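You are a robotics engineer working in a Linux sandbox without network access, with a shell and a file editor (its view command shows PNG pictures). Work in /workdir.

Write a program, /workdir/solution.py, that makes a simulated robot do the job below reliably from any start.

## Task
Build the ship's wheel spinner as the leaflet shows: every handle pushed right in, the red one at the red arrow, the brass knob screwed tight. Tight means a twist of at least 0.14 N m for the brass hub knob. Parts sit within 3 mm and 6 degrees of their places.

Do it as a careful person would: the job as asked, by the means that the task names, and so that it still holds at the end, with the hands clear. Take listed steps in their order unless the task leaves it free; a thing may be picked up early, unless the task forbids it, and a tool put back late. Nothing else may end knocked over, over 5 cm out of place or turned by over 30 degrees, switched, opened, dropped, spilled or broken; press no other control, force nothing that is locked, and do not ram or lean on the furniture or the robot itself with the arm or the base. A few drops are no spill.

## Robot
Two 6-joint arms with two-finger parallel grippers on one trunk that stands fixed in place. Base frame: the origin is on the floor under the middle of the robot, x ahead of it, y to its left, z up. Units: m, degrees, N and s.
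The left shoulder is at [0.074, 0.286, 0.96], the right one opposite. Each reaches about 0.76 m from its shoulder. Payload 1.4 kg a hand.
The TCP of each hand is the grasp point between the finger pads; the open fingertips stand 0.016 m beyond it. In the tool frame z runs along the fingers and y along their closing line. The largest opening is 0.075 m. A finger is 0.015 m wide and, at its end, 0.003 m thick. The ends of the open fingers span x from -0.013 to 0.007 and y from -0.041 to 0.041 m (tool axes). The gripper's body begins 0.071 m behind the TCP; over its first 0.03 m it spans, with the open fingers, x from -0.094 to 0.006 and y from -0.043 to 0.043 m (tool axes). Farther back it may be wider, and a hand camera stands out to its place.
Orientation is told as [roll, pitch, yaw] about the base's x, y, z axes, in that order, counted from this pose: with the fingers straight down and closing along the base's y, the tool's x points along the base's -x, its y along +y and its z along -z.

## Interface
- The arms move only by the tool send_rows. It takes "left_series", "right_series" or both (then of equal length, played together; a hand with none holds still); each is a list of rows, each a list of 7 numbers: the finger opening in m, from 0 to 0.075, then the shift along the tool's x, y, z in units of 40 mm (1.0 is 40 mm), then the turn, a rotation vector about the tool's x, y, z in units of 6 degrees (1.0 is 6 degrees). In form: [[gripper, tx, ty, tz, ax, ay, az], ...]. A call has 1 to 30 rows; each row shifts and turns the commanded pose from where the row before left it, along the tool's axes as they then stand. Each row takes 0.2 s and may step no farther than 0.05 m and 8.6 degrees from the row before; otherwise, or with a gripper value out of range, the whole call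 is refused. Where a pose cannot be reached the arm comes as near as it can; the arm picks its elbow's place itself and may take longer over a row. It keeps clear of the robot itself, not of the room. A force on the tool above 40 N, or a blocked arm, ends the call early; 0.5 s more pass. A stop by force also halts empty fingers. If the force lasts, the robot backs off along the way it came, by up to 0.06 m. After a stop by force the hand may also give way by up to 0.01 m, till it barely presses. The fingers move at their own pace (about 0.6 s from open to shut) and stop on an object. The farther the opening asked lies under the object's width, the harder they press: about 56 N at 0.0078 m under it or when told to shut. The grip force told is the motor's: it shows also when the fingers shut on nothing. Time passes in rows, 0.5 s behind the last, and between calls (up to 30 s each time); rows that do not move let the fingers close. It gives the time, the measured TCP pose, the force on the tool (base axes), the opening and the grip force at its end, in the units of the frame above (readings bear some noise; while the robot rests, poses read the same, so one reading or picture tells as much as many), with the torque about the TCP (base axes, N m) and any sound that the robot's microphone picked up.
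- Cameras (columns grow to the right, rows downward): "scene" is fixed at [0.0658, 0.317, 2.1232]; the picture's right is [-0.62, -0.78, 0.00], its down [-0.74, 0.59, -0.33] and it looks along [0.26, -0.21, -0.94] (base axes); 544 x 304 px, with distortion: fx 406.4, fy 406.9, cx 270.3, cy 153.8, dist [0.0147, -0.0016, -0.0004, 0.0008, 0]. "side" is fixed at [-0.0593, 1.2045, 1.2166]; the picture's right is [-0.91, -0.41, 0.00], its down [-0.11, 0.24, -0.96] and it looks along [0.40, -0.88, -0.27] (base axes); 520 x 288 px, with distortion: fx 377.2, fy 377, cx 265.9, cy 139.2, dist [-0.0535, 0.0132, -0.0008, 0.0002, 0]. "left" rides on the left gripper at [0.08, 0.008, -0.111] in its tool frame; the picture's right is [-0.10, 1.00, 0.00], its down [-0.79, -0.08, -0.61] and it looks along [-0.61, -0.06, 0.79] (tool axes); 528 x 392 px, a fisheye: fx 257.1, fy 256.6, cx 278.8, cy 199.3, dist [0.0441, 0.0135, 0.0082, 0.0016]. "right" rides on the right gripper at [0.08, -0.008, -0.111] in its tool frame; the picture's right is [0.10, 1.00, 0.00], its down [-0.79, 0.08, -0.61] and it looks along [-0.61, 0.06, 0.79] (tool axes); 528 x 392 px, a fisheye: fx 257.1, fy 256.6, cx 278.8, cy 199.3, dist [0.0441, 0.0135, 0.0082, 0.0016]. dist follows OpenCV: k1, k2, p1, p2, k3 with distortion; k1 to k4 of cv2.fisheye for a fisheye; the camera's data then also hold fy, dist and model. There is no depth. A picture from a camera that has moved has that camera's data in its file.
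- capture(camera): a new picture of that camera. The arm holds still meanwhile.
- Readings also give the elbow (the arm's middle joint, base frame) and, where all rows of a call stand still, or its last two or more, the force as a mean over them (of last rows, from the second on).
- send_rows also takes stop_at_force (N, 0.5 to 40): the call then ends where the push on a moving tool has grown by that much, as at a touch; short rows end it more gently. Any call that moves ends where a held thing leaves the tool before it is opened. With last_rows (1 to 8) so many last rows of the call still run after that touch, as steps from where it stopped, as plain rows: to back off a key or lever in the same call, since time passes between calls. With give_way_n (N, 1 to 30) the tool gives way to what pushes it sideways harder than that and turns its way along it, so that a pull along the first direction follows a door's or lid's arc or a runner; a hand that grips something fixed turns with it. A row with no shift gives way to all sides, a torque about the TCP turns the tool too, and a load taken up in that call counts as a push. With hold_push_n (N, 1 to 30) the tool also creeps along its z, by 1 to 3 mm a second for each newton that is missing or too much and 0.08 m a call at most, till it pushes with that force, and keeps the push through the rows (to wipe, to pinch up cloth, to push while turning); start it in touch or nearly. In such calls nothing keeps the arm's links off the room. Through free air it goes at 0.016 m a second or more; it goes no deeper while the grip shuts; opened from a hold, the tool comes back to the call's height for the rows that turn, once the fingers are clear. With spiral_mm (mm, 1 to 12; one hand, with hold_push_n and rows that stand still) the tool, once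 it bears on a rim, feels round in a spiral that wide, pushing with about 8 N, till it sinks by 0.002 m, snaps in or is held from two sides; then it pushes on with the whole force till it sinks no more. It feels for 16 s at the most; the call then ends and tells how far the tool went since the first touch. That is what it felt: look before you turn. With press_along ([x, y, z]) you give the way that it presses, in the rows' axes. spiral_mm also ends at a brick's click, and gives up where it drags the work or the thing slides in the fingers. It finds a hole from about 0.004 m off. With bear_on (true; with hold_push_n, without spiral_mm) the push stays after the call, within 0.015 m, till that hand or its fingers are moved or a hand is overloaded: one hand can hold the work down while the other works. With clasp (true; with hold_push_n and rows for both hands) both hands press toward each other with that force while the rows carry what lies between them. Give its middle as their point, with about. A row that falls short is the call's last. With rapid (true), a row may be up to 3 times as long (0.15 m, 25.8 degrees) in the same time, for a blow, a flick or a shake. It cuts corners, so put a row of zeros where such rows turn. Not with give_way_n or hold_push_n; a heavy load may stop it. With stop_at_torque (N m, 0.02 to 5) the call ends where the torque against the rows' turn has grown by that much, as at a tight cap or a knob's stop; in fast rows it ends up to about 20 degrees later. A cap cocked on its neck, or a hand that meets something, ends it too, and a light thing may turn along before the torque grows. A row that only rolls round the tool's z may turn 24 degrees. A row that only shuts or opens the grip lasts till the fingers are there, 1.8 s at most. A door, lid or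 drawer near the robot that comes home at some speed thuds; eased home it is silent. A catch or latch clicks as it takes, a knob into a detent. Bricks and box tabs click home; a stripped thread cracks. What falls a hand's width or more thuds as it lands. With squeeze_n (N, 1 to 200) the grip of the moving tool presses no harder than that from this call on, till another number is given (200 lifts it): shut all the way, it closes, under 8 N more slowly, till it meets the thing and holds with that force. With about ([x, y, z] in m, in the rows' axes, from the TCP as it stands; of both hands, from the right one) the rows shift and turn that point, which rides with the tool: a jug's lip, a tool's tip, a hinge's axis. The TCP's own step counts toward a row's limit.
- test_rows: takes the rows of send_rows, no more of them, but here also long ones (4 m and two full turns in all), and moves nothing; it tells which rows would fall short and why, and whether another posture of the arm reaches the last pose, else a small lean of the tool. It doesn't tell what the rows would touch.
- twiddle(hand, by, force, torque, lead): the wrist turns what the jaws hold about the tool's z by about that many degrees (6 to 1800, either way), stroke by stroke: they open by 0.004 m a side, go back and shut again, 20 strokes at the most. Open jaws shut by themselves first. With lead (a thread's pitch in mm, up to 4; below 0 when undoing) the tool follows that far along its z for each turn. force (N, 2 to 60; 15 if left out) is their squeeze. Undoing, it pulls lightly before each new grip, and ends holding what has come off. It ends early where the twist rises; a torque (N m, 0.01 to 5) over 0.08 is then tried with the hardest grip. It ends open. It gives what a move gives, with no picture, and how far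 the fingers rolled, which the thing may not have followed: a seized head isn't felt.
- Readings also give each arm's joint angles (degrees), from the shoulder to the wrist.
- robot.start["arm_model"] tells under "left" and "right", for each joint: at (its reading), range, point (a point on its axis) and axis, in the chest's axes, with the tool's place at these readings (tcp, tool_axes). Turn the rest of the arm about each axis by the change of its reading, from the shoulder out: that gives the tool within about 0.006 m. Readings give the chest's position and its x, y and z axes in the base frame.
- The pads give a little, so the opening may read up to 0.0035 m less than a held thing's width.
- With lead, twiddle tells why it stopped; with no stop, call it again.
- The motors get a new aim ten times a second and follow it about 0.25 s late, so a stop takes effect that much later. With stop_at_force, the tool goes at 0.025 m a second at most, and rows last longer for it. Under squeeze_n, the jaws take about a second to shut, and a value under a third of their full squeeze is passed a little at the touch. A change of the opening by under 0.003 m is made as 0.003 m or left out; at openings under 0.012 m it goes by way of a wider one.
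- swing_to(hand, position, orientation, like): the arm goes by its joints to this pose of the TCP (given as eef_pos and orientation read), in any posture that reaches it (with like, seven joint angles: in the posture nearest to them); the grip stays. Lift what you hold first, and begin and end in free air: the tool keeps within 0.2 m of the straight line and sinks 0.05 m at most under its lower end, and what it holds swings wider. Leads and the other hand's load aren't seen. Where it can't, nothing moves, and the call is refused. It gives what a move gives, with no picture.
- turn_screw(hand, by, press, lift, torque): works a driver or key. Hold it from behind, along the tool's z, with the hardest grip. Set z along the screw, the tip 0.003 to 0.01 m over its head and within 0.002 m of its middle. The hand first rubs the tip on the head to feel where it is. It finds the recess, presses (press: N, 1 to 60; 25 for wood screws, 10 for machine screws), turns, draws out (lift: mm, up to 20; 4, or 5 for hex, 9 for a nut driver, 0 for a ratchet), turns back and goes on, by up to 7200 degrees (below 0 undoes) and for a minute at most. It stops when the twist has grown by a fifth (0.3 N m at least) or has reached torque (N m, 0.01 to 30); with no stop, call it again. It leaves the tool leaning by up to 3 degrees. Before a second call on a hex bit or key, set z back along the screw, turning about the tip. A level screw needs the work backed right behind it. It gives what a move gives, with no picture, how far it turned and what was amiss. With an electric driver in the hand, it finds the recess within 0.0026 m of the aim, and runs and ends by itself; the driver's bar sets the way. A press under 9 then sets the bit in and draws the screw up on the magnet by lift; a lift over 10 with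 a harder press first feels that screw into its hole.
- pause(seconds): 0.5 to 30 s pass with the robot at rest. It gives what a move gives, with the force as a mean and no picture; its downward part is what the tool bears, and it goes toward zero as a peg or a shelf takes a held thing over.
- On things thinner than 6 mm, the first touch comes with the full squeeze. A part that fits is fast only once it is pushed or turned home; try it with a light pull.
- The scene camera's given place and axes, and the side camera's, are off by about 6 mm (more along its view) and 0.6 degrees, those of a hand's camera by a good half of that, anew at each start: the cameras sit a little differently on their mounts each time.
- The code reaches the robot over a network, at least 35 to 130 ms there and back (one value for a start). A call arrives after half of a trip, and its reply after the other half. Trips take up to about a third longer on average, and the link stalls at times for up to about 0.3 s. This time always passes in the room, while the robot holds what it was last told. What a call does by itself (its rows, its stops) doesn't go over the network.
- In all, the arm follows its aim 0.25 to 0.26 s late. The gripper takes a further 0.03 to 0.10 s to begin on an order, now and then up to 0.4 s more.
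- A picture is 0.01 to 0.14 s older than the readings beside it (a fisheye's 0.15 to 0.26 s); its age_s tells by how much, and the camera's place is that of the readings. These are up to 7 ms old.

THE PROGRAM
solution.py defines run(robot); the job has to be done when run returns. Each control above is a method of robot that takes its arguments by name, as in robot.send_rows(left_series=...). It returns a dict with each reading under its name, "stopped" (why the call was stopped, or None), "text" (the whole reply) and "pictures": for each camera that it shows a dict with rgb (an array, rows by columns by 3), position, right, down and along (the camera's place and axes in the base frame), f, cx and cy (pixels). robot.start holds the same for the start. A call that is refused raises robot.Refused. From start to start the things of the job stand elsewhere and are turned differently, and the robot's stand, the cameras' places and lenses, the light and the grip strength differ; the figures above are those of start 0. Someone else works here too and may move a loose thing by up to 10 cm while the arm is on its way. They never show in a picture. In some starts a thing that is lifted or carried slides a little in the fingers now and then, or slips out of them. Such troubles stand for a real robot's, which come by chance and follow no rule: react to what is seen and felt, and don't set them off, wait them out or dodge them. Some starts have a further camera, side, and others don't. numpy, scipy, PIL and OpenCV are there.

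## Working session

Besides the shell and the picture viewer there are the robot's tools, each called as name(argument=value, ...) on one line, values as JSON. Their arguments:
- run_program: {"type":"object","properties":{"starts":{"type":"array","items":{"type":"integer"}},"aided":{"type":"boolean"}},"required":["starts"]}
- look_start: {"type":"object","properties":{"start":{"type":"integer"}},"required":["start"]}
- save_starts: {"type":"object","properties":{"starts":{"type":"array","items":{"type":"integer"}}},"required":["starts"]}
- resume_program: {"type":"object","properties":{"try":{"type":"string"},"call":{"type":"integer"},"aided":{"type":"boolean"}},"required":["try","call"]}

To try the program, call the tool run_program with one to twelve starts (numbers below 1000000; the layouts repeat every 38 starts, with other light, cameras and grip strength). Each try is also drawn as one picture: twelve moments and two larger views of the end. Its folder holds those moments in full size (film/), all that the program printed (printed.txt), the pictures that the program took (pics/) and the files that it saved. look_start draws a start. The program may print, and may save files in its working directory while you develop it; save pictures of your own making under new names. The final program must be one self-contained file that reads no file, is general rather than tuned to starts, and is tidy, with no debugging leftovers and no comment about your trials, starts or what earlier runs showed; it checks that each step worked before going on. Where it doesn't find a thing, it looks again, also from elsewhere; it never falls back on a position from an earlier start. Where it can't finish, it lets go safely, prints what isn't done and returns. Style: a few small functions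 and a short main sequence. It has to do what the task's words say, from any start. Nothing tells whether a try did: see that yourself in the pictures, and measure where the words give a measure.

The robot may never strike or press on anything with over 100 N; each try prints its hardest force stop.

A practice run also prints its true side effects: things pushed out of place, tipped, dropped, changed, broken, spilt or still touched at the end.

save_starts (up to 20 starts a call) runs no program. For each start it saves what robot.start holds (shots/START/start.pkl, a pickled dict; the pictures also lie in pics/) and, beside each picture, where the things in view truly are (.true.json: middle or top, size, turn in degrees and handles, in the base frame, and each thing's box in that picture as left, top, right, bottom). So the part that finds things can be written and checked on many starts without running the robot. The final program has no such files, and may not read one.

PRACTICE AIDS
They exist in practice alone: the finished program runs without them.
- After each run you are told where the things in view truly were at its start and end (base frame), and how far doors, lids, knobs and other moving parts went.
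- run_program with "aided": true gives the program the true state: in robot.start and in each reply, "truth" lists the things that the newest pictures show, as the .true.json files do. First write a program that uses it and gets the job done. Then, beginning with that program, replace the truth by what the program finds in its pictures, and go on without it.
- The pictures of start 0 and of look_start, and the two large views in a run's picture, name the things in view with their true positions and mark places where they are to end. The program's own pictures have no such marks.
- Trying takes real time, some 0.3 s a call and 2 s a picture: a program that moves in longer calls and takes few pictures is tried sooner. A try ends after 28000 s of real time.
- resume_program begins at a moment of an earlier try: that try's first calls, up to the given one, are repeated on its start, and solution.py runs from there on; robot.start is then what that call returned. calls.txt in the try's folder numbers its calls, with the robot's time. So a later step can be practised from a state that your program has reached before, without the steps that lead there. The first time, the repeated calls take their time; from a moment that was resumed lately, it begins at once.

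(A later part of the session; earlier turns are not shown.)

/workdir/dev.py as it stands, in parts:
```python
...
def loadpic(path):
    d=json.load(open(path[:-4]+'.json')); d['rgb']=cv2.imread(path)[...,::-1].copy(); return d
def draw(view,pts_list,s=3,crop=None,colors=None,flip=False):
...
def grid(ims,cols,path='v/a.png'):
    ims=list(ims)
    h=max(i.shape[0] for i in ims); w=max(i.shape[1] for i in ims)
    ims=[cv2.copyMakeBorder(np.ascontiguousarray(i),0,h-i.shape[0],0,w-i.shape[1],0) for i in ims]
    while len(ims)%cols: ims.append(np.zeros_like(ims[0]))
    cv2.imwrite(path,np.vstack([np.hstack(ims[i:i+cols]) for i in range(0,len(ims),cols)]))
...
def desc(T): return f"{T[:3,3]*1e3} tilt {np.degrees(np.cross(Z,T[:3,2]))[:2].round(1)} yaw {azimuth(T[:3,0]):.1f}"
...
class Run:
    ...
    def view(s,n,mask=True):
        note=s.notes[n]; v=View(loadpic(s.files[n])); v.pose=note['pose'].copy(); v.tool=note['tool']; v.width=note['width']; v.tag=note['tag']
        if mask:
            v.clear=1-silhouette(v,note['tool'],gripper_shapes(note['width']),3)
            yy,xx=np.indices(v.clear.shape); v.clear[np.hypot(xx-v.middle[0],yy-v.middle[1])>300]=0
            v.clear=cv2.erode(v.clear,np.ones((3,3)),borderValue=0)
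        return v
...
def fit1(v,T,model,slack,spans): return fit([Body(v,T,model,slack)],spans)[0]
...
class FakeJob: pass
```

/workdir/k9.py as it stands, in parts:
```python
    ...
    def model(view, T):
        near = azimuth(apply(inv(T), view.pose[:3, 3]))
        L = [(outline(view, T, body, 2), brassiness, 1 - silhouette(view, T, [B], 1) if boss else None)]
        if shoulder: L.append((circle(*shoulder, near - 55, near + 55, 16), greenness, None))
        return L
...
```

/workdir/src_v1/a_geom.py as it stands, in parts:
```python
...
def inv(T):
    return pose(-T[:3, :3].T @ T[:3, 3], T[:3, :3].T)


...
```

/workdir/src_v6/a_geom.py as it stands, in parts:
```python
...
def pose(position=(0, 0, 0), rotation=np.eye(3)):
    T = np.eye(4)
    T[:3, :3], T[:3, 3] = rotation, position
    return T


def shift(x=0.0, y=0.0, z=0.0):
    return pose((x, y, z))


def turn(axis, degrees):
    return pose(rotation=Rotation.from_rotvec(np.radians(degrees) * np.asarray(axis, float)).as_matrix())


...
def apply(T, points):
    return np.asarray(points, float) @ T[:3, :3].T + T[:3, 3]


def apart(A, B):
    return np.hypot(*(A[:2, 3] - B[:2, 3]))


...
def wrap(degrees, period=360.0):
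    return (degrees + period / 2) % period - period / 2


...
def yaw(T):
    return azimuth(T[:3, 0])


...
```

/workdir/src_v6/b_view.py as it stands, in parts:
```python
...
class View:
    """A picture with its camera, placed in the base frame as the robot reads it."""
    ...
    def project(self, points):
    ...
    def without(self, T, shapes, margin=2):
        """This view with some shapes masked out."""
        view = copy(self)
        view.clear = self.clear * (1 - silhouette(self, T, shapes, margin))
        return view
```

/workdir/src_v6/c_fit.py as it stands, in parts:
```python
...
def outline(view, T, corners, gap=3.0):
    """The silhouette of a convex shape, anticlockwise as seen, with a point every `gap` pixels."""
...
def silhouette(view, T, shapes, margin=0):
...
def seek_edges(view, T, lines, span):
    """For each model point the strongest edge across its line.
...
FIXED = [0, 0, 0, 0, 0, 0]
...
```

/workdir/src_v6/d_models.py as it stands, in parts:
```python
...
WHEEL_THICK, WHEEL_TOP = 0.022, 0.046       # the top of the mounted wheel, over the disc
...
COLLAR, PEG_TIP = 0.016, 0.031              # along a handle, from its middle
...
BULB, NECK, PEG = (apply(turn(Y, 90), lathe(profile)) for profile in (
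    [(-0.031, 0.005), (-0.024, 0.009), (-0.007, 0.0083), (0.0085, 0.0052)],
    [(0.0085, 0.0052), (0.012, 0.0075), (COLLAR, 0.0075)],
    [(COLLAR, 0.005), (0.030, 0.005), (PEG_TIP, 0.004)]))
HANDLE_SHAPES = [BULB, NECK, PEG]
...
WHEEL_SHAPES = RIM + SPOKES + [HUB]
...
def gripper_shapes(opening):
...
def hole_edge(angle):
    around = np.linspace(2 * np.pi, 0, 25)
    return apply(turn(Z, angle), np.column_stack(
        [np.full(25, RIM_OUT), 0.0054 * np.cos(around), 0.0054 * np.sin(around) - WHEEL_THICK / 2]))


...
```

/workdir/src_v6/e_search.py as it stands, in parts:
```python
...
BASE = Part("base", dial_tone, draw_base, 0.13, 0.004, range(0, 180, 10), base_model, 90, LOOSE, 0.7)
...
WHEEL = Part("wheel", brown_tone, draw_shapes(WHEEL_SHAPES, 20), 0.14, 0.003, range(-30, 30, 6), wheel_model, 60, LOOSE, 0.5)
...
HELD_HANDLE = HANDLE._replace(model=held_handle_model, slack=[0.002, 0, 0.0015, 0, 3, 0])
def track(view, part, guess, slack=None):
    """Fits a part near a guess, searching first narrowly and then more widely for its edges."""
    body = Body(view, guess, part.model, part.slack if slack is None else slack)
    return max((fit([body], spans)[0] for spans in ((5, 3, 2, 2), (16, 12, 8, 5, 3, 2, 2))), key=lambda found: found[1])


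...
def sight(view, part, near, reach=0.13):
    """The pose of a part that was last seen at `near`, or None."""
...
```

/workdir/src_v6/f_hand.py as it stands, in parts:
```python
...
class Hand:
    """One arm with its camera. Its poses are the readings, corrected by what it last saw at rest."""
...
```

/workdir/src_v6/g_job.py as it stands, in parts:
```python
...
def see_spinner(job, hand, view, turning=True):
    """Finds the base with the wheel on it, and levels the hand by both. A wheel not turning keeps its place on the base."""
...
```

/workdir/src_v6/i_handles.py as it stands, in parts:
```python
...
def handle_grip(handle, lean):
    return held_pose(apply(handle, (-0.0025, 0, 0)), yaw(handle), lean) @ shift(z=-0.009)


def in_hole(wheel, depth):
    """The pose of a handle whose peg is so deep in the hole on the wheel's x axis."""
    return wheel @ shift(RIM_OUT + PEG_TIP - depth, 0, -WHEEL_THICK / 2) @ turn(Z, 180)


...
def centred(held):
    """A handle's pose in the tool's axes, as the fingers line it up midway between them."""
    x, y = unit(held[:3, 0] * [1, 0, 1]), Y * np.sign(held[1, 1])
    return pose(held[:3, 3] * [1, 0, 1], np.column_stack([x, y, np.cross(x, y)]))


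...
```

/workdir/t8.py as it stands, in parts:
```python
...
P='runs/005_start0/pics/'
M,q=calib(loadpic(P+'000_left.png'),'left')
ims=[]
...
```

```bash
cd /workdir; cat src/d_models.py src/e_search.py; ls runs/043_start230/pics/*_left.png | sed 's/.*\///; s/_left.png//' | sort -n | awk '$1>400 && $1<720' | tr '\n' ' '
```

```text
# ---------------------------------------------------------------- the parts

TABLE = 0.76
DISC_TOP, BOARD_TOP = TABLE + 0.016, TABLE + 0.009
WHEEL_THICK, WHEEL_TOP = 0.022, 0.046       # the top of the mounted wheel, over the disc
STUD_TOP = 0.0595
RIM_IN, RIM_OUT = 0.066, 0.086
LYING = 0.0082                              # a handle's axis over what it lies on
COLLAR, PEG_TIP = 0.016, 0.031              # along a handle, from its middle

CRADLES = [shift(x, y, 0.019) @ turn(Z, 90) for y in (0.0632, -0.0618) for x in (-0.022, -0.08, 0.036)]
BOARD_SHAPE = box((-0.12, -0.135, -0.009), (0.12, 0.135, 0))
POST = [lathe([(0, 0.0265), (0.012, 0.015)]), lathe([(0.012, 0.015), (0.024, 0.016)]),
        lathe([(0.024, 0.007), (STUD_TOP, 0.005)])]
KNOB_SHAPE = lathe([(0.005, 0.0151), (0.0163, 0.0156), (0.0211, 0.0115), (0.023, 0.004)])
KNOB_FOOT = lathe([(-0.002, 0.009), (0.003, 0.009)])
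BULB, NECK, PEG = (apply(turn(Y, 90), lathe(profile)) for profile in (
    [(-0.031, 0.005), (-0.024, 0.009), (-0.007, 0.0083), (0.0085, 0.0052)],
    [(0.0085, 0.0052), (0.012, 0.0075), (COLLAR, 0.0075)],
    [(COLLAR, 0.005), (0.030, 0.005), (PEG_TIP, 0.004)]))
HANDLE_SHAPES = [BULB, NECK, PEG]
RIM_HULL = lathe([(0, 0.0845), (-0.002, 0.0867), (-0.02, 0.0867), (-WHEEL_THICK, 0.0855)])
HUB = lathe([(0, 0.022), (-WHEEL_THICK, 0.022)])
SPOKE_PROFILE = [(0.022, 0.0065), (0.027, 0.0065), (0.0315, 0.0045), (0.0445, 0.007), (0.058, 0.0045), (0.062, 0.0065)]
SPOKE_AXES = [turn(Z, a) @ shift(z=-WHEEL_THICK / 2) for a in range(0, 360, 60)]
SPOKES = [apply(axis @ turn(Y, 90), lathe(SPOKE_PROFILE)) for axis in SPOKE_AXES]
RIM = [np.vstack([circle(r, z, a, a + 20, 3) for r in (RIM_IN, RIM_OUT) for z in (0, -WHEEL_THICK)])
       for a in range(0, 360, 20)]
WHEEL_SHAPES = RIM + SPOKES + [HUB]

# A finger in the tool's axes: at each z, the x of its slanted edge and its thickness.
FINGER_Z = np.array([-62, -41, -25, -13, -1, 5, 12, 16]) / 1000
FINGER_BACK = np.array([-58, -43, -33, -25.7, -18.1, -13.3, -7.3, -3]) / 1000
FINGER_THICK = np.array([27, 19.4, 12.7, 7.7, 5.5, 4.4, 3.1, 2.5]) / 1000


def finger_edge(z, side, opening, outer):
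    x = np.full(len(z), 0.006) if outer else np.interp(z, FINGER_Z, FINGER_BACK)
    return np.column_stack([x, side * (opening / 2 + outer * np.interp(z, FINGER_Z, FINGER_THICK)), z])


def gripper_shapes(opening):
    shapes = [box((-0.094, -0.06, -0.105), (0.008, 0.06, -0.061))]
    for side in (1, -1):
        for z in (FINGER_Z[:4], FINGER_Z[3:]):
            outer = finger_edge(z, side, opening, True)
            inner = outer * [1, 0, 1] + [0, side * opening / 2, 0]
            shapes.append(np.vstack([outer, inner, finger_edge(z, side, opening, False)]))
    return shapes


def fingers_model(view, T):
    lines = []
    for side in (1, -1):
        lines.append((finger_edge(np.linspace(0.011, -0.03, 24), side, OPEN, False)[::-side], liveliness, None))
        lines.append((finger_edge(np.linspace(0.012, -0.04, 36), side, OPEN, True)[::side], liveliness, None))
    return lines


def base_model(view, T):
    """The dial's white border and the edges of its eight fields."""
    free = 1 - silhouette(view, T, POST, 2)
    lines = [(circle(0.109, count=140), redness, free)]
    for k in range(8):
        lines.append((segment(0.032 * radial(45 * k), 0.102 * radial(45 * k), 24)[::1 if k % 2 else -1], redness, free))
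    return lines


def board_model(view, T):
    return [(outline(view, T, BOARD_SHAPE, 4), warmth, None)]


def hole_edge(angle):
    around = np.linspace(2 * np.pi, 0, 25)
    return apply(turn(Z, angle), np.column_stack(
        [np.full(25, RIM_OUT), 0.0054 * np.cos(around), 0.0054 * np.sin(around) - WHEEL_THICK / 2]))


def wheel_model(view, T):
    """The outline, the brass inlay, the spokes and the holes that face the camera."""
    lines = [(outline(view, T, RIM_HULL, 6), brownness, None),
             (circle(0.080, count=120), yellowness, None), (circle(0.0735, count=120)[::-1], yellowness, None)]
    free = 1 - silhouette(view, T, RIM + [HUB, lathe([(0, 0.017), (0.035, 0.017)])], 2)
    for axis in SPOKE_AXES:
        lines += [(apply(axis, edge), brownness, free) for edge in flanks(view, T @ axis, SPOKE_PROFILE, 20)]
    eye = apply(inv(T), view.pose[:3, 3])
    for angle in range(0, 360, 60):
        if unit(eye - RIM_OUT * radial(angle)) @ radial(angle) > 0.45:
            lines.append((hole_edge(angle), lightness, None))
    return lines


def handle_model(view, T):
    bulb, neck = (1 - silhouette(view, T, [shape], 1) for shape in (BULB, NECK))
    return [(outline(view, T, BULB, 2), brownness, neck), (outline(view, T, NECK, 2), brownness, bulb)]


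def held_handle_model(view, T):
    return handle_model(view, T) + [(outline(view, T, PEG, 2), warmth, 1 - silhouette(view, T, [BULB, NECK], 1))]


def knob_model(view, T):
    """The knob's outline, and the near side of its shoulder."""
    near = azimuth(apply(inv(T), view.pose[:3, 3]))
    return [(outline(view, T, KNOB_SHAPE, 2), brassiness, 1 - silhouette(view, T, [KNOB_FOOT], 1)),
            (circle(0.0155, 0.0163, near - 55, near + 55, 16), greenness, None)]


# ---------------------------------------------------------------- searching

def match(image, seen, template, weight):
    """Normalised correlation of a template with the seen part of an image, lower where little is seen."""
    def over(a, b):
        return cv2.filter2D(np.float64(a), -1, np.float64(b), borderType=cv2.BORDER_CONSTANT)

    count = np.maximum(over(seen, weight), 1e-6)
    mean_i, mean_t = over(seen * image, weight) / count, over(seen, weight * template) / count
    spread_i = over(seen * image ** 2, weight) / count - mean_i ** 2
    spread_t = over(seen, weight * template ** 2) / count - mean_t ** 2
    both = over(seen * image, weight * template) / count - mean_i * mean_t
    return both / np.sqrt((np.abs(spread_i) + 0.004) * (np.abs(spread_t) + 1e-3)) * np.sqrt(count / max(weight.sum(), 1))


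def search(view, near, reach, part, count):
    """The likeliest poses of a part within `reach` of a pose, in that pose's plane."""
    rgb, seen = view.plan(near, reach + part.size, part.step)
    image = part.tone(rgb)
    line = np.arange(-round(part.size / part.step), round(part.size / part.step) + 1) * part.step
    grid = np.stack([*np.meshgrid(line, line), np.zeros((len(line),) * 2)], -1)
    eye = apply(inv(near), view.pose[:3, 3])
    scores = np.array([match(image, seen, *part.draw(*np.moveaxis(apply(back, grid), -1, 0)[:2], apply(back, eye)))
                       for back in (turn(Z, -a) for a in part.yaws)])
    rows, columns = (np.indices(image.shape) - len(image) // 2) * part.step
    best = np.where(np.hypot(rows, columns) <= reach, scores.max(0), -1)
    found = []
    for _ in range(count):
        at = np.unravel_index(np.argmax(best), best.shape)
        if best[at] > 0.25:
            found.append(near @ shift(columns[at], rows[at]) @ turn(Z, part.yaws[np.argmax(scores[:, at[0], at[1]])]))
        best[np.hypot(rows - rows[at], columns - columns[at]) < 0.028] = -1
    return found


def draw_base(x, y, eye):
    r, field = np.hypot(x, y), (np.degrees(np.arctan2(y, x)) // 45 % 4).astype(int)
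    return np.where(r < 0.109, np.array([0.5, 1, 0.1, 1])[field], 0.05), (r > 0.035) & (r < 0.13)


def draw_board(x, y, eye):
    beyond = np.maximum(abs(x) - 0.12, abs(y) - 0.135)
    return 1.0 * (beyond < 0), abs(beyond) < 0.03


def draw_shapes(shapes, margin):
    """Draws what the shapes cover of their xy plane, seen from the eye, and a margin (mm) around it."""
    def draw(x, y, eye):
        image = np.zeros((601, 601), np.uint8)
        for corners in shapes:
            flat = eye[:2] + (corners[:, :2] - eye[:2]) * eye[2] / np.maximum(eye[2] - corners[:, 2:], 0.01)
            cv2.fillConvexPoly(image, cv2.convexHull(np.int32(flat * 1000 + 300.5)), 1)
        at = np.int32(y * 1000 + 300.5), np.int32(x * 1000 + 300.5)
        return 1.0 * image[at], cv2.distanceTransform(1 - image, cv2.DIST_L2, 3)[at] < margin
    return draw


def dial_tone(rgb):
    return rgb[..., 0] / 200


def pine_tone(rgb):
    return np.clip(ratio(rgb, 0, 2) + 0.8, 0, 1)


def brown_tone(rgb):
    return np.clip((ratio(rgb, 0, 1) - 0.25) / 0.4, 0, 1)


def brass_tone(rgb):
    return np.clip((ratio(rgb, 1, 2) - 0.6) / 0.6, 0, 1)


# How a part is searched for (its tone, its picture, half that picture's size, its grain, its turns) and then
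# fitted (its edges, the turn at which they repeat, its slack, the share of the edges that must agree).
Part = namedtuple("Part", "name tone draw size step yaws model period slack enough")
BASE = Part("base", dial_tone, draw_base, 0.13, 0.004, range(0, 180, 10), base_model, 90, LOOSE, 0.7)
BOARD = Part("handle board", pine_tone, draw_board, 0.2, 0.006, range(-30, 31, 6), board_model, 180, LOOSE, 0.6)
WHEEL = Part("wheel", brown_tone, draw_shapes(WHEEL_SHAPES, 20), 0.14, 0.003, range(-30, 30, 6), wheel_model, 60, LOOSE, 0.5)
KNOB = Part("knob", brass_tone, draw_shapes([KNOB_SHAPE], 14), 0.07, 0.002, [0], knob_model, 360, FLAT, 0.4)
HANDLE = Part("handle", brown_tone, draw_shapes([BULB, NECK], 8), 0.05, 0.002, range(0, 360, 15),
              handle_model, 360, FLAT, 0.45)
HELD_HANDLE = HANDLE._replace(model=held_handle_model, slack=[0.002, 0, 0.0015, 0, 3, 0])


def track(view, part, guess, slack=None):
    """Fits a part near a guess, searching first narrowly and then more widely for its edges."""
    body = Body(view, guess, part.model, part.slack if slack is None else slack)
    return max((fit([body], spans)[0] for spans in ((5, 3, 2, 2), (16, 12, 8, 5, 3, 2, 2))), key=lambda found: found[1])


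def find(view, part, near, reach, count=2):
    """The places of a part that the picture bears out, the best first: (pose, share) pairs."""
    found = []
    for T, share in sorted((track(view, part, T) for T in search(view, near, reach, part, count)), key=lambda f: -f[1]):
        if share >= part.enough and all(apart(T, other) > 0.035 for other, _ in found):
            found.append((T, share))
    return found


def sight(view, part, near, reach=0.13):
    """The pose of a part that was last seen at `near`, or None."""
    T, share = track(view, part, near)
    if share < part.enough + 0.15:
        T, share = max([(T, share)] + find(view, part, near, reach), key=lambda found: found[1])
    say('   ', part.name, round(share, 2), desc(T))
    if share >= part.enough:
        return T @ turn(Z, part.period * round(wrap(yaw(near) - yaw(T)) / part.period))


def arrow_marks(view, T):
    """How red the wheel's inlay is over each spoke."""
    spots = np.array([apply(turn(Z, a), box((0.0735, -0.002, 0), (0.078, 0.002, 0))) for a in range(0, 360, 60)])
    return np.mean(view.sample(ratio(view.rgb, 0, 1) * view.clear, view.project(apply(T, spots))), axis=1)


def handle_colour(view, T):
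    """What is seen where a handle would be at T: "red", "brown" or "none"; None if the place is hidden."""
    tone, bulb = ratio(view.rgb, 0, 1), silhouette(view, T, [BULB], -1)
    around = silhouette(view, T, [BULB], 10) - silhouette(view, T, HANDLE_SHAPES, 3)
    inside, outside = (tone[mask * view.clear > 0] for mask in (bulb, around))
    if len(inside) < max(0.7 * bulb.sum(), 40) or len(outside) < 40:
        return None
    if np.median(inside) < np.median(outside) + 0.11:
        return "none"
    return "red" if np.median(inside) > 0.95 else "brown"
439 447 454 484 501 518 534 552 568 590 595 635 704 712 
```

```bash
cd /workdir; cat > /tmp/r1.py <<'E'
exec(open('dev.py').read())
good=Run('044_start230')
D='runs/043_start230/pics/'
mount={h:[n for n in good.notes.values() if n['tag'][1]==h][-1]['mount'] for h in ('left','right')}
told={}
for h in ('left','right'):
    n=[n for n in good.notes.values() if n['tag'][1]==h][-1]
    told[h]=inv(n['read'])@View(loadpic(good.files[n['tag'][0]])).pose
jobs=good.log['jobs']; print(list(jobs))
j=jobs[sorted(jobs)[6]]
job=FakeJob(); job.base=shift(0.482,0.093,0)@pose((0,0,j['base'][2,3]),j['base'][:3,:3]); job.base=j['base']; job.wheel=j['wheel']
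H={}
for h in ('left','right'):
    x=Hand.__new__(Hand); x.tilt=j[h]['tilt'].copy(); x.offset=j[h]['offset'].copy(); x.mount=mount[h]; x.name=h; H[h]=x
def look(n,h,width):
    v=View(loadpic(D+f'{n:03d}_{h}.png')); x=H[h]; x.read=v.pose@inv(told[h]); v.pose=x.pose@x.mount
    v.clear=1-silhouette(v,x.pose,gripper_shapes(width),3)
    yy,xx=np.indices(v.clear.shape); v.clear[np.hypot(xx-v.middle[0],yy-v.middle[1])>300]=0
    v.clear=cv2.erode(v.clear,np.ones((3,3)),borderValue=0); return v
_fit=fit; last=[]
def fit(b,s,c=FIXED):
    r=_fit(b,s,c); last.append((b,r)); return r
ims=[]
for n,w in ((439,.075),(447,.045),(454,.0215),(484,.0215),(501,.0215),(518,.0215),(552,.0215)):
    v=look(n,'left',w); last.clear()
    ok=see_spinner(job,H['left'],v)
    print(n,ok,'base',desc(job.base),'wheel on base',desc(inv(job.base)@job.wheel),[(len(b),b[0].model.__name__[:5],[round(q,2) for _,q in r]) for b,r in last])
    b,r=last[-1]; pts=[[],[]]
    for body,(T,q) in zip(b,r):
        vv=copy(body.view); 
        if body is b[1]: vv.pose=b[0].view.pose
        p,e,nn,g=seek_edges(vv,T,body.model(vv,T),2); uv=vv.project(apply(T,p)); m=g&(abs(np.sum((uv-e)*nn,1))<.8)
        pts[0]+=list(uv[m]); pts[1]+=list(uv[~m])
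    if n>450: ims.append(np.ascontiguousarray(draw(v,pts,2,(80,20,460,330))))
grid(ims[:4],2)
E
python3 /tmp/r1.py
```

```text
[0, 7, 56, 264, 267, 316, 366, 420, 473, 521]
439 True base [478.204   85.5232 776.    ] tilt [0. 0.] yaw -43.9 wheel on base [ 0.0931  0.0321 45.9898] tilt [-0.  -0.2] yaw -34.9 [(1, 'wheel', [np.float64(0.77)]), (1, 'wheel', [np.float64(0.77)]), (1, 'base_', [np.float64(0.88)]), (1, 'base_', [np.float64(0.88)]), (2, 'base_', [np.float64(0.94), np.float64(0.76)])]
447 True base [488.4892  94.2684 776.    ] tilt [0. 0.] yaw -43.6 wheel on base [ 0.1168  0.1112 46.0283] tilt [ 0.1 -0.2] yaw -34.8 [(1, 'wheel', [np.float64(0.12)]), (1, 'wheel', [np.float64(0.76)]), (1, 'base_', [np.float64(0.89)]), (1, 'base_', [np.float64(0.89)]), (2, 'base_', [np.float64(0.86), np.float64(0.75)])]
454 True base [485.4039  86.5871 776.    ] tilt [0. 0.] yaw -43.5 wheel on base [ 0.1393  0.0011 46.0215] tilt [-0.1 -0.4] yaw -33.7 [(1, 'wheel', [np.float64(0.16)]), (1, 'wheel', [np.float64(0.69)]), (1, 'base_', [np.float64(0.77)]), (1, 'base_', [np.float64(0.77)]), (1, 'base_', [np.float64(0.77)]), (1, 'base_', [np.float64(0.77)]), (2, 'base_', [np.float64(0.66), np.float64(0.65)])]
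484 True base [474.4367  83.4636 776.    ] tilt [0. 0.] yaw -44.9 wheel on base [ 0.0732 -0.0918 46.0518] tilt [-0.1 -0. ] yaw -32.7 [(1, 'wheel', [np.float64(0.19)]), (1, 'wheel', [np.float64(0.61)]), (1, 'wheel', [np.float64(0.6)]), (1, 'wheel', [np.float64(0.61)]), (1, 'base_', [np.float64(0.78)]), (1, 'base_', [np.float64(0.78)]), (1, 'base_', [np.float64(0.78)]), (1, 'base_', [np.float64(0.78)]), (2, 'base_', [np.float64(0.37), np.float64(0.61)])]
501 True base [476.7928  85.5644 776.    ] tilt [0. 0.] yaw -44.7 wheel on base [ 0.0562 -0.1087 46.0587] tilt [-0.2 -0.1] yaw -33.2 [(1, 'wheel', [np.float64(0.62)]), (1, 'wheel', [np.float64(0.62)]), (1, 'wheel', [np.float64(0.62)]), (1, 'wheel', [np.float64(0.62)]), (1, 'base_', [np.float64(0.77)]), (1, 'base_', [np.float64(0.77)]), (1, 'base_', [np.float64(0.77)]), (1, 'base_', [np.float64(0.77)]), (2, 'base_', [np.float64(0.39), np.float64(0.62)])]
518 True base [477.9203  86.9448 776.    ] tilt [0. 0.] yaw -44.3 wheel on base [ 0.0585 -0.1699 46.0652] tilt [-0.4 -0.1] yaw -33.7 [(1, 'wheel', [np.float64(0.64)]), (1, 'wheel', [np.float64(0.64)]), (1, 'wheel', [np.float64(0.65)]), (1, 'wheel', [np.float64(0.64)]), (1, 'base_', [np.float64(0.77)]), (1, 'base_', [np.float64(0.77)]), (1, 'base_', [np.float64(0.77)]), (1, 'base_', [np.float64(0.77)]), (2, 'base_', [np.float64(0.49), np.float64(0.63)])]
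552 True base [478.8794  87.687  776.    ] tilt [0. 0.] yaw -44.1 wheel on base [ 0.0865 -0.1406 46.1137] tilt [-0.6 -0.1] yaw -34.0 [(1, 'wheel', [np.float64(0.63)]), (1, 'wheel', [np.float64(0.63)]), (1, 'wheel', [np.float64(0.63)]), (1, 'wheel', [np.float64(0.63)]), (1, 'base_', [np.float64(0.77)]), (1, 'base_', [np.float64(0.77)]), (1, 'base_', [np.float64(0.77)]), (1, 'base_', [np.float64(0.77)]), (2, 'base_', [np.float64(0.69), np.float64(0.64)])]
```

View /workdir/v/a.png

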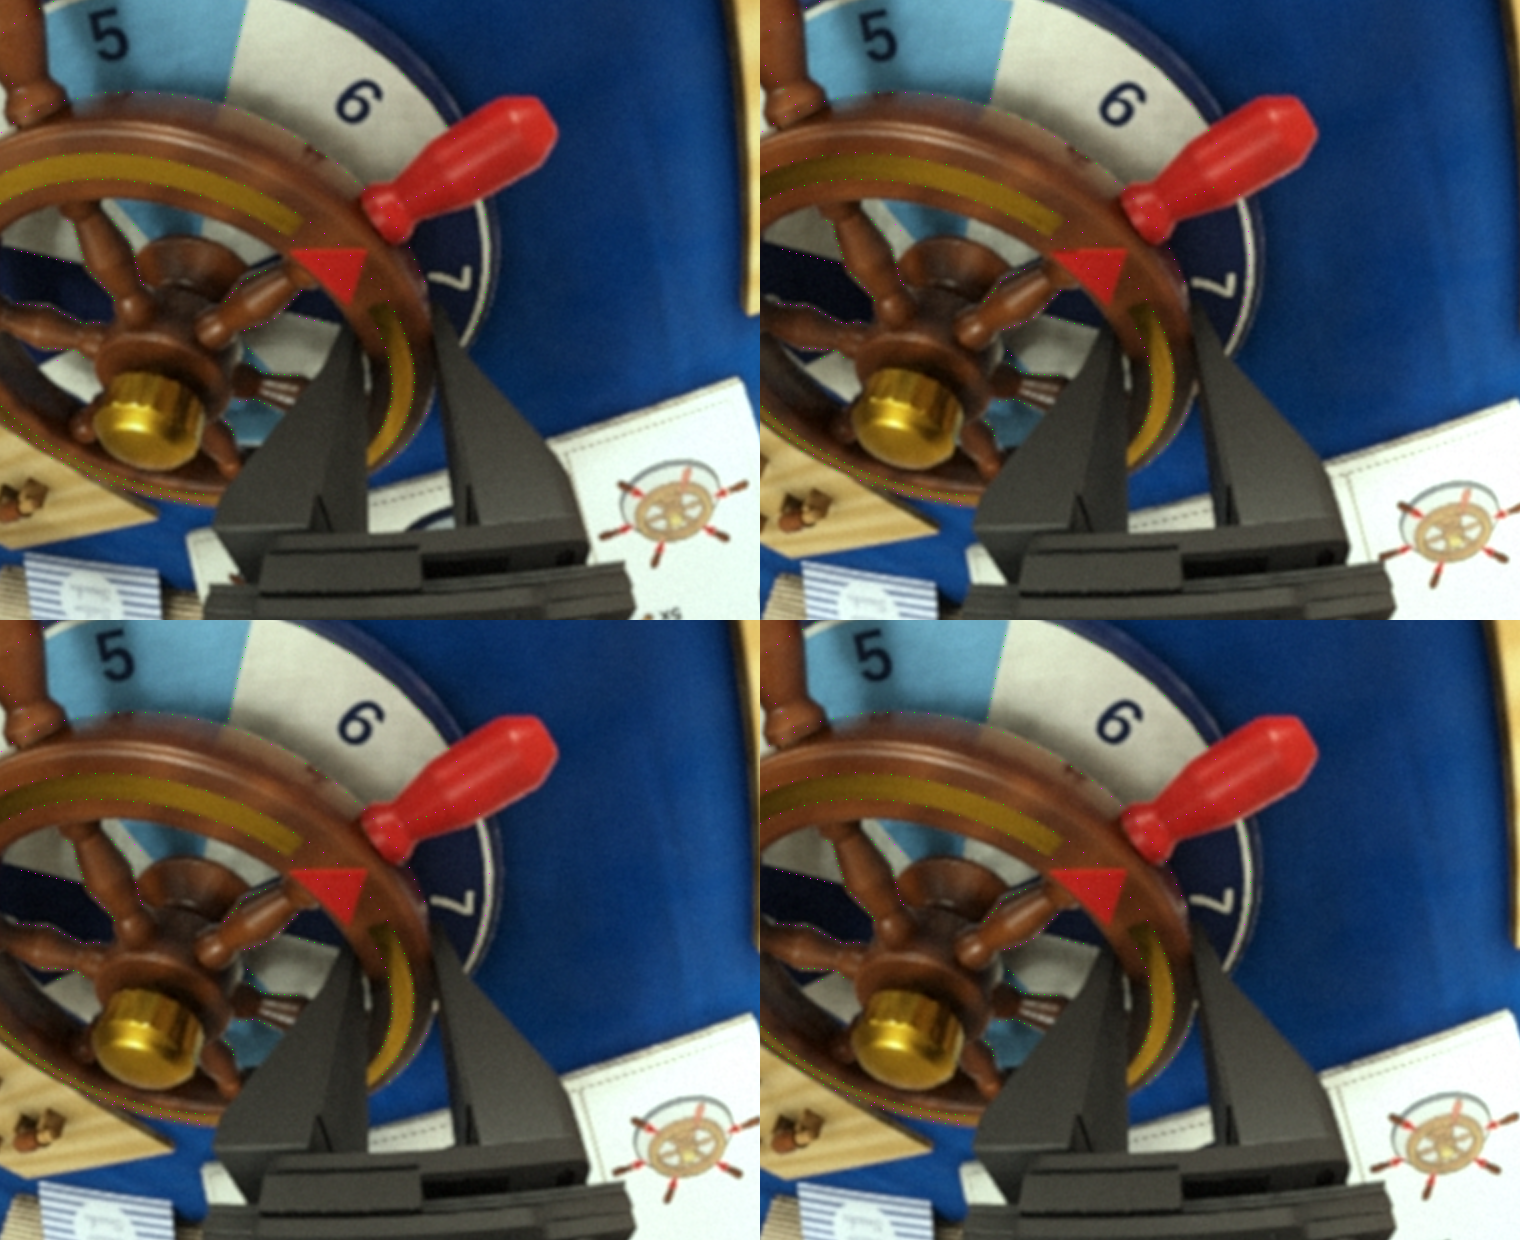

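```bash
cd /workdir; cat > /tmp/r2.py <<'E'
s=open('/tmp/r1.py').read(); exec(s[:s.index('ims=[]')])
ims=[]
for n,w in ((439,.075),(447,.045),(454,.0215)): see_spinner(job,H['left'],look(n,'left',w))
job.wheel=job.wheel@turn(Z,60*round(wrap(86-180+360+0-yaw(job.wheel)-0)/60)*0)
print(desc(job.wheel))
hand=H['right']
look(461,'right',.038)
gripped=centred(inv(handle_grip(np.eye(4),20)))
hand.held=gripped
for n in (468,471,475,478,484,486,489,493,496,501,503,507,510,513,518,520,523,526,529):
    if n in (484,501,518):
        see_spinner(job,H['left'],look(n,'left',.0215)); print('left',desc(inv(job.base)@job.wheel)); continue
    v=look(n,'right',.0165); last.clear()
    handle,share=track(v,HELD_HANDLE,hand.pose@gripped)
    if share>.35: hand.held=inv(hand.pose)@handle
    vv=v.without(hand.pose@hand.held,HANDLE_SHAPES,1)
    ok=see_spinner(job,hand,vv,False)
    v.pose=hand.pose@hand.mount
    k=min(range(6),key=lambda k:apart(in_hole(job.wheel@turn(Z,60*k),0),hand.pose)); job.wheel=job.wheel@turn(Z,60*k)
    tip=apply(inv(in_hole(job.wheel,0))@hand.pose@hand.held,(PEG_TIP,0,0))-PEG_TIP*X
    vv.pose=v.pose
    W,q=fit1(vv,job.wheel,wheel_model,[0,0,0,0,0,5],(10,6,3,2,2))
    print(n,ok,round(share,2),'tip',(tip*1e3).round(1),[round(float(q),2) for _,q in last[-2][1]],'free yaw',round(yaw(inv(job.wheel)@W),1),round(q,2),'held',desc(inv(gripped)@hand.held))
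    if n in (471,475,478,486,489,493,496,503,507,510):
        ims.append(np.ascontiguousarray(draw(v,[v.project(apply(job.wheel,hole_edge(0))),v.project(apply(hand.pose@hand.held,outline(v,hand.pose@hand.held,PEG,2)))],4,(235,170,310,290))))
        cv2.putText(ims[-1],str(n),(3,14),0,.5,(0,255,255),1)
grid([np.uint8(np.clip(i*1.8,0,255)) for i in ims],5)
E
python3 /tmp/r2.py
```

```text
[0, 7, 56, 264, 267, 316, 366, 420, 473, 521]
[485.5056  86.492  822.0215] tilt [-0.3 -0.2] yaw -77.3
468 True 0.46 tip [-32.9 -16.   19.1] [1.0, 0.06] free yaw 0.1 0.05 held [0.6133 0.     0.2229] tilt [-0. -1.] yaw -0.0
471 True 0.58 tip [-14.   -2.5   2.3] [0.97, 0.15] free yaw 0.0 0.15 held [ 0.8333 -0.      0.2527] tilt [-0.  -1.6] yaw -0.0
475 True 0.63 tip [-2.9 -0.4  0.9] [0.96, 0.13] free yaw -0.4 0.15 held [ 0.7846 -0.      0.5628] tilt [ 0.  -0.7] yaw -0.0
478 True 0.46 tip [ 2.  -0.2 -2.2] [0.91, 0.13] free yaw 0.8 0.1 held [ 0.5687 -0.      0.3397] tilt [-0.  -0.6] yaw -0.0
left [ 0.1059 -0.0623 46.0588] tilt [-0.1 -0. ] yaw -87.8
486 True 0.57 tip [-7.3  2.3  0.3] [0.98, 0.02] free yaw 0.0 0.0 held [ 0.8128 -0.      0.4486] tilt [-0.  -2.1] yaw 0.0
489 True 0.64 tip [-14.6  -0.2  -0.1] [1.0, 0.0] free yaw 0.0 0.0 held [0.5949 0.     0.4769] tilt [-0.  -2.1] yaw -0.0
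493 True 0.71 tip [-2.7  0.2  2.8] [1.0, 0.08] free yaw -0.4 0.08 held [0.7048 0.     0.6929] tilt [-0.  -1.6] yaw 0.0
496 True 0.47 tip [-0.2 -0.6 -4.6] [0.99, 0.06] free yaw 0.0 0.0 held [ 0.6223 -0.      0.4814] tilt [ 0.  -2.3] yaw -0.0
left [ 0.0528 -0.0865 46.0124] tilt [-0.1 -0. ] yaw -86.7
503 True 0.64 tip [-18.4   0.8   1.3] [1.0, 0.03] free yaw -0.0 0.0 held [0.7667 0.     0.3805] tilt [ 0.  -2.5] yaw 0.0
507 True 0.6 tip [-15.   -0.2   2.3] [0.99, 0.05] free yaw 0.0 0.0 held [0.6528 0.     0.4375] tilt [ 0.  -2.5] yaw 0.0
510 True 0.65 tip [-2.7 -1.9  2.1] [1.0, 0.03] free yaw 0.0 0.0 held [0.9963 0.     0.4429] tilt [ 0.  -2.3] yaw 0.0
513 True 0.45 tip [ 0.2 -1.7 -4.9] [0.99, 0.05] free yaw 0.6 0.09 held [0.7025 0.     0.4193] tilt [-0.  -2.6] yaw 0.0
left [ 0.1135 -0.1512 46.042 ] tilt [-0.4 -0.1] yaw -88.2
520 True 0.62 tip [-17.9  -3.4   1.7] [1.0, 0.02] free yaw 0.0 0.0 held [0.618 0.    0.413] tilt [-0.  -2.5] yaw -0.0
523 True 0.55 tip [-13.9   0.9   2.9] [1.0, 0.01] free yaw -0.0 0.0 held [0.5944 0.     0.4985] tilt [-0.  -2.6] yaw -0.0
526 True 0.73 tip [-2.6  1.7  1.8] [0.99, 0.05] free yaw -0.2 0.06 held [ 0.9449 -0.      0.5861] tilt [-0.  -2.1] yaw -0.0
529 True 0.4 tip [-0.   1.7 -5.2] [0.99, 0.0] free yaw 0.0 0.0 held [0.6224 0.     0.4538] tilt [ 0.  -2.7] yaw 0.0
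```

View /workdir/v/a.png

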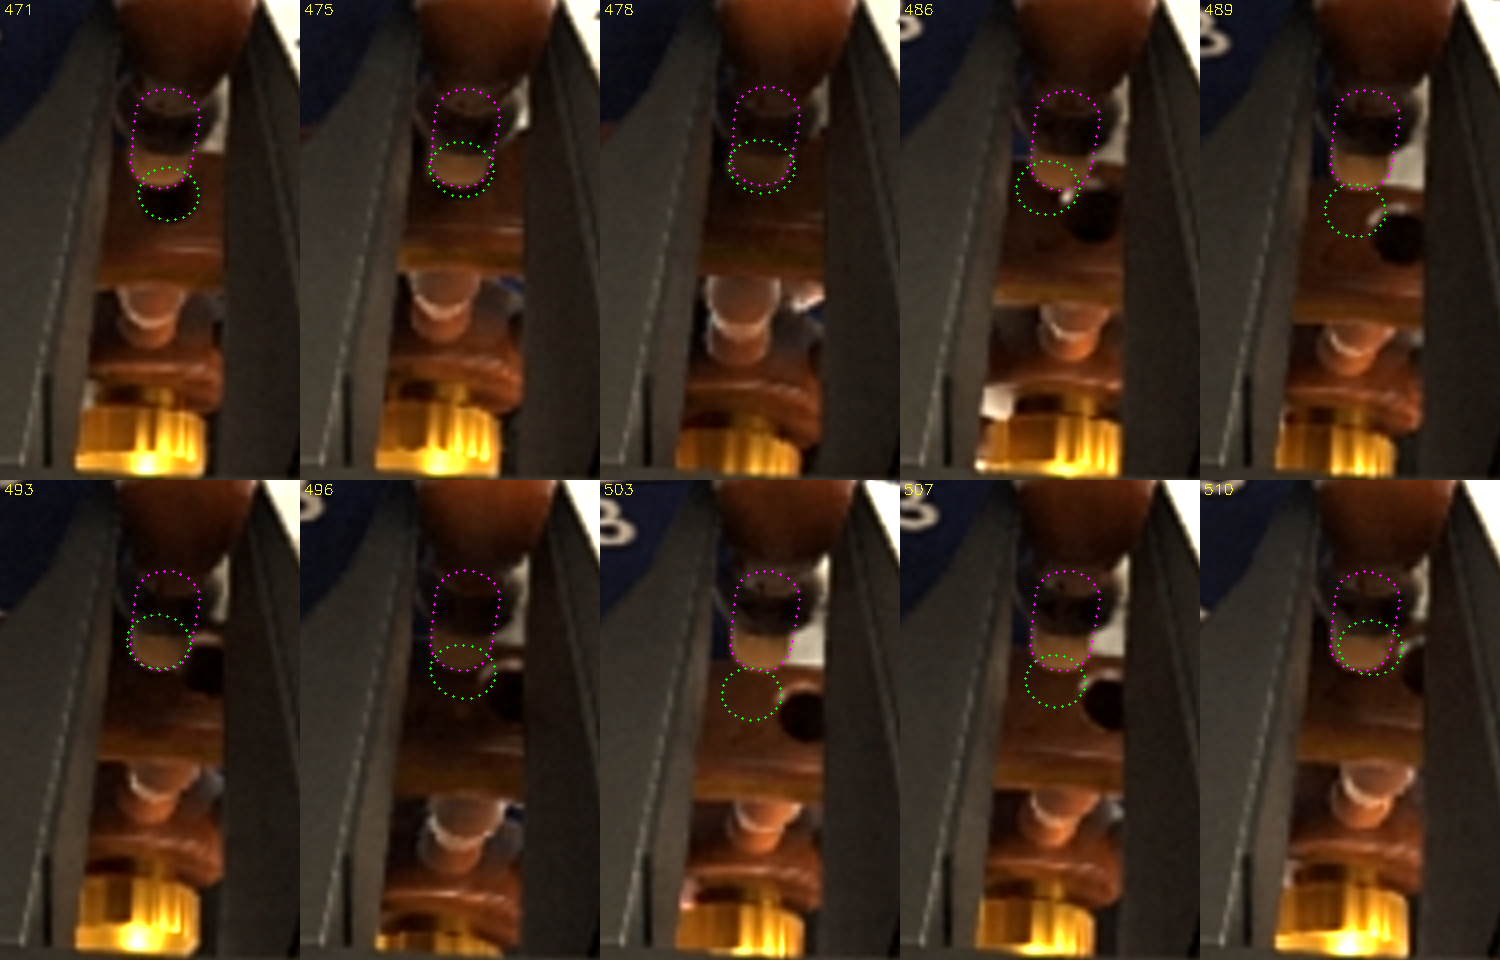

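```bash
cd /workdir; cat > /tmp/r3.py <<'E'
s=open('/tmp/r1.py').read(); exec(s[:s.index('ims=[]')])
for n,w in ((439,.075),(447,.045),(454,.0215),(484,.0215),(501,.0215),(518,.0215),(552,.0215),(590,.075),(595,.045)):
    v=look(n,'left',w); 
    wheel=sight(v,WHEEL,job.wheel)
    out=[]
    for d in (-10,-7,-5,-3,0,3,5,7,10):
        under=wheel@shift(z=-WHEEL_TOP)@turn(Z,34+d)
        T,q=track(v.without(wheel,WHEEL_SHAPES),BASE,under)
        out.append(f'{yaw(inv(T)@wheel):.1f}/{q:.2f}')
        if d==0: rel=inv(T)@wheel
    print(n,desc(rel),' '.join(out))
    see_spinner(job,H['left'],look(n,'left',w))
E
python3 /tmp/r3.py
cat >> /tmp/r4.py <<'E'
s=open('/tmp/r2.py').read()
s=s.replace("see_spinner(job,H['left'],look(n,'left',.0215)); print('left',desc(inv(job.base)@job.wheel)); continue","last.clear(); print('guess',desc(job.base),desc(job.wheel)); see_spinner(job,H['left'],look(n,'left',.0215)); print('left',desc(inv(job.base)@job.wheel)); [print('   ',b[0].model.__name__,desc(b[0].pose),'->',desc(r[0][0]),round(r[0][1],2)) for b,r in last]; break")
exec(s[:s.index('grid([')])
E
python3 /tmp/r4.py
```

```text
[0, 7, 56, 264, 267, 316, 366, 420, 473, 521]
439 [ 0.7991  1.031  44.9035] tilt [-0.9 -0.5] yaw -35.1 -35.1/0.88 -35.1/0.90 -35.1/0.88 -35.1/0.89 -35.1/0.88 -35.1/0.88 -35.1/0.89 -35.1/0.88 -35.1/0.90
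447 [ 0.3934  0.5887 45.8838] tilt [ 0.1 -0.3] yaw -35.4 -35.4/0.89 -35.4/0.89 -35.4/0.89 -35.4/0.89 -35.4/0.89 -35.4/0.89 -35.4/0.89 -35.4/0.89 -35.4/0.89
454 [-0.231  -0.0197 46.5605] tilt [-0.1 -1.4] yaw -33.6 -23.8/0.56 -27.8/0.62 -28.5/0.56 -33.6/0.77 -33.6/0.77 -33.6/0.77 -33.6/0.77 -42.6/0.54 -44.6/0.52
484 [-0.0659  0.0614 47.0199] tilt [-2.1 -0.2] yaw -33.7 -29.6/0.58 -29.6/0.58 -33.7/0.78 -33.7/0.78 -33.7/0.78 -33.7/0.78 -36.4/0.56 -43.5/0.52 -45.3/0.52
501 [-0.1329  0.0689 46.75  ] tilt [-1.7 -0.2] yaw -33.8 -29.0/0.62 -29.0/0.60 -33.8/0.77 -33.8/0.77 -33.8/0.77 -33.9/0.77 -33.9/0.77 -43.0/0.56 -44.9/0.54
518 [-0.083   0.1016 46.707 ] tilt [-1.4 -0.3] yaw -34.0 -27.9/0.57 -28.9/0.62 -34.0/0.77 -34.0/0.77 -34.0/0.77 -34.0/0.77 -34.0/0.77 -42.4/0.52 -43.2/0.52
552 [-0.1145  0.0851 46.6091] tilt [-1.1 -0.5] yaw -34.0 -28.4/0.61 -28.4/0.64 -34.0/0.77 -34.0/0.77 -34.0/0.77 -34.0/0.77 -34.0/0.77 -43.2/0.53 -45.2/0.52
590 [ 0.3693 -0.2381 46.0555] tilt [-0.2 -0.7] yaw -33.4 -33.4/0.83 -33.4/0.83 -33.4/0.83 -33.4/0.83 -33.4/0.83 -33.4/0.83 -33.4/0.83 -33.4/0.83 -33.4/0.83
595 [ 0.0461  0.1944 46.5401] tilt [-0.7 -0.5] yaw -33.6 -28.8/0.58 -28.4/0.62 -28.8/0.57 -33.6/0.74 -33.6/0.74 -33.6/0.74 -40.5/0.48 -42.7/0.49 -43.4/0.52
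[0, 7, 56, 264, 267, 316, 366, 420, 473, 521]
[485.5056  86.492  822.0215] tilt [-0.3 -0.2] yaw -77.3
468 True 0.46 tip [-32.9 -16.   19.1] [1.0, 0.06] free yaw 0.1 0.05 held [0.6133 0.     0.2229] tilt [-0. -1.] yaw -0.0
471 True 0.58 tip [-14.   -2.5   2.3] [0.97, 0.15] free yaw 0.0 0.15 held [ 0.8333 -0.      0.2527] tilt [-0.  -1.6] yaw -0.0
475 True 0.63 tip [-2.9 -0.4  0.9] [0.96, 0.13] free yaw -0.4 0.15 held [ 0.7846 -0.      0.5628] tilt [ 0.  -0.7] yaw -0.0
478 True 0.46 tip [ 2.  -0.2 -2.2] [0.91, 0.13] free yaw 0.8 0.1 held [ 0.5687 -0.      0.3397] tilt [-0.  -0.6] yaw -0.0
guess [482.2681  85.0831 776.    ] tilt [0. 0.] yaw -51.1 [482.3563  84.9753 822.0215] tilt [-0.3 -0.2] yaw -144.9
left [ 0.1059 -0.0623 46.0588] tilt [-0.1 -0. ] yaw -87.8
    wheel_model [482.3563  84.9753 822.0215] tilt [-0.3 -0.2] yaw -144.9 -> [479.7701  86.1333 823.4575] tilt [-0.4  4.4] yaw -144.6 0.3
    wheel_model [482.3563  84.9753 822.0215] tilt [-0.3 -0.2] yaw -144.9 -> [474.5781  83.3491 821.9406] tilt [-0.8  2. ] yaw -137.6 0.62
    wheel_model [471.5431  84.7059 821.9873] tilt [-0.3 -0.2] yaw -132.9 -> [474.5706  83.3382 821.9479] tilt [-0.8  2. ] yaw -137.6 0.63
    wheel_model [471.5431  84.7059 821.9873] tilt [-0.3 -0.2] yaw -132.9 -> [474.5764  83.3405 821.937 ] tilt [-0.8  2. ] yaw -137.5 0.62
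    base_model [472.9719  82.6958 775.9801] tilt [-0.8  2. ] yaw -51.2 -> [474.1418  83.7669 779.2262] tilt [-1.4 -1.7] yaw -48.1 0.58
    base_model [472.9719  82.6958 775.9801] tilt [-0.8  2. ] yaw -51.2 -> [474.1347  83.7686 779.2485] tilt [-1.4 -1.8] yaw -48.1 0.59
    base_model [473.5774  88.3193 775.8805] tilt [-0.8  2. ] yaw -51.2 -> [474.8273  89.7576 775.4373] tilt [-6.6  0.5] yaw -52.1 0.38
    base_model [473.5774  88.3193 775.8805] tilt [-0.8  2. ] yaw -51.2 -> [474.0462  83.9497 775.231 ] tilt [0.9 0.4] yaw -48.3 0.62
    base_model [472.9719  82.6958 775.9801] tilt [-0.8  2. ] yaw -51.2 -> [472.9627  82.9361 775.9378] tilt [-0.7  1.9] yaw -49.8 0.33
```

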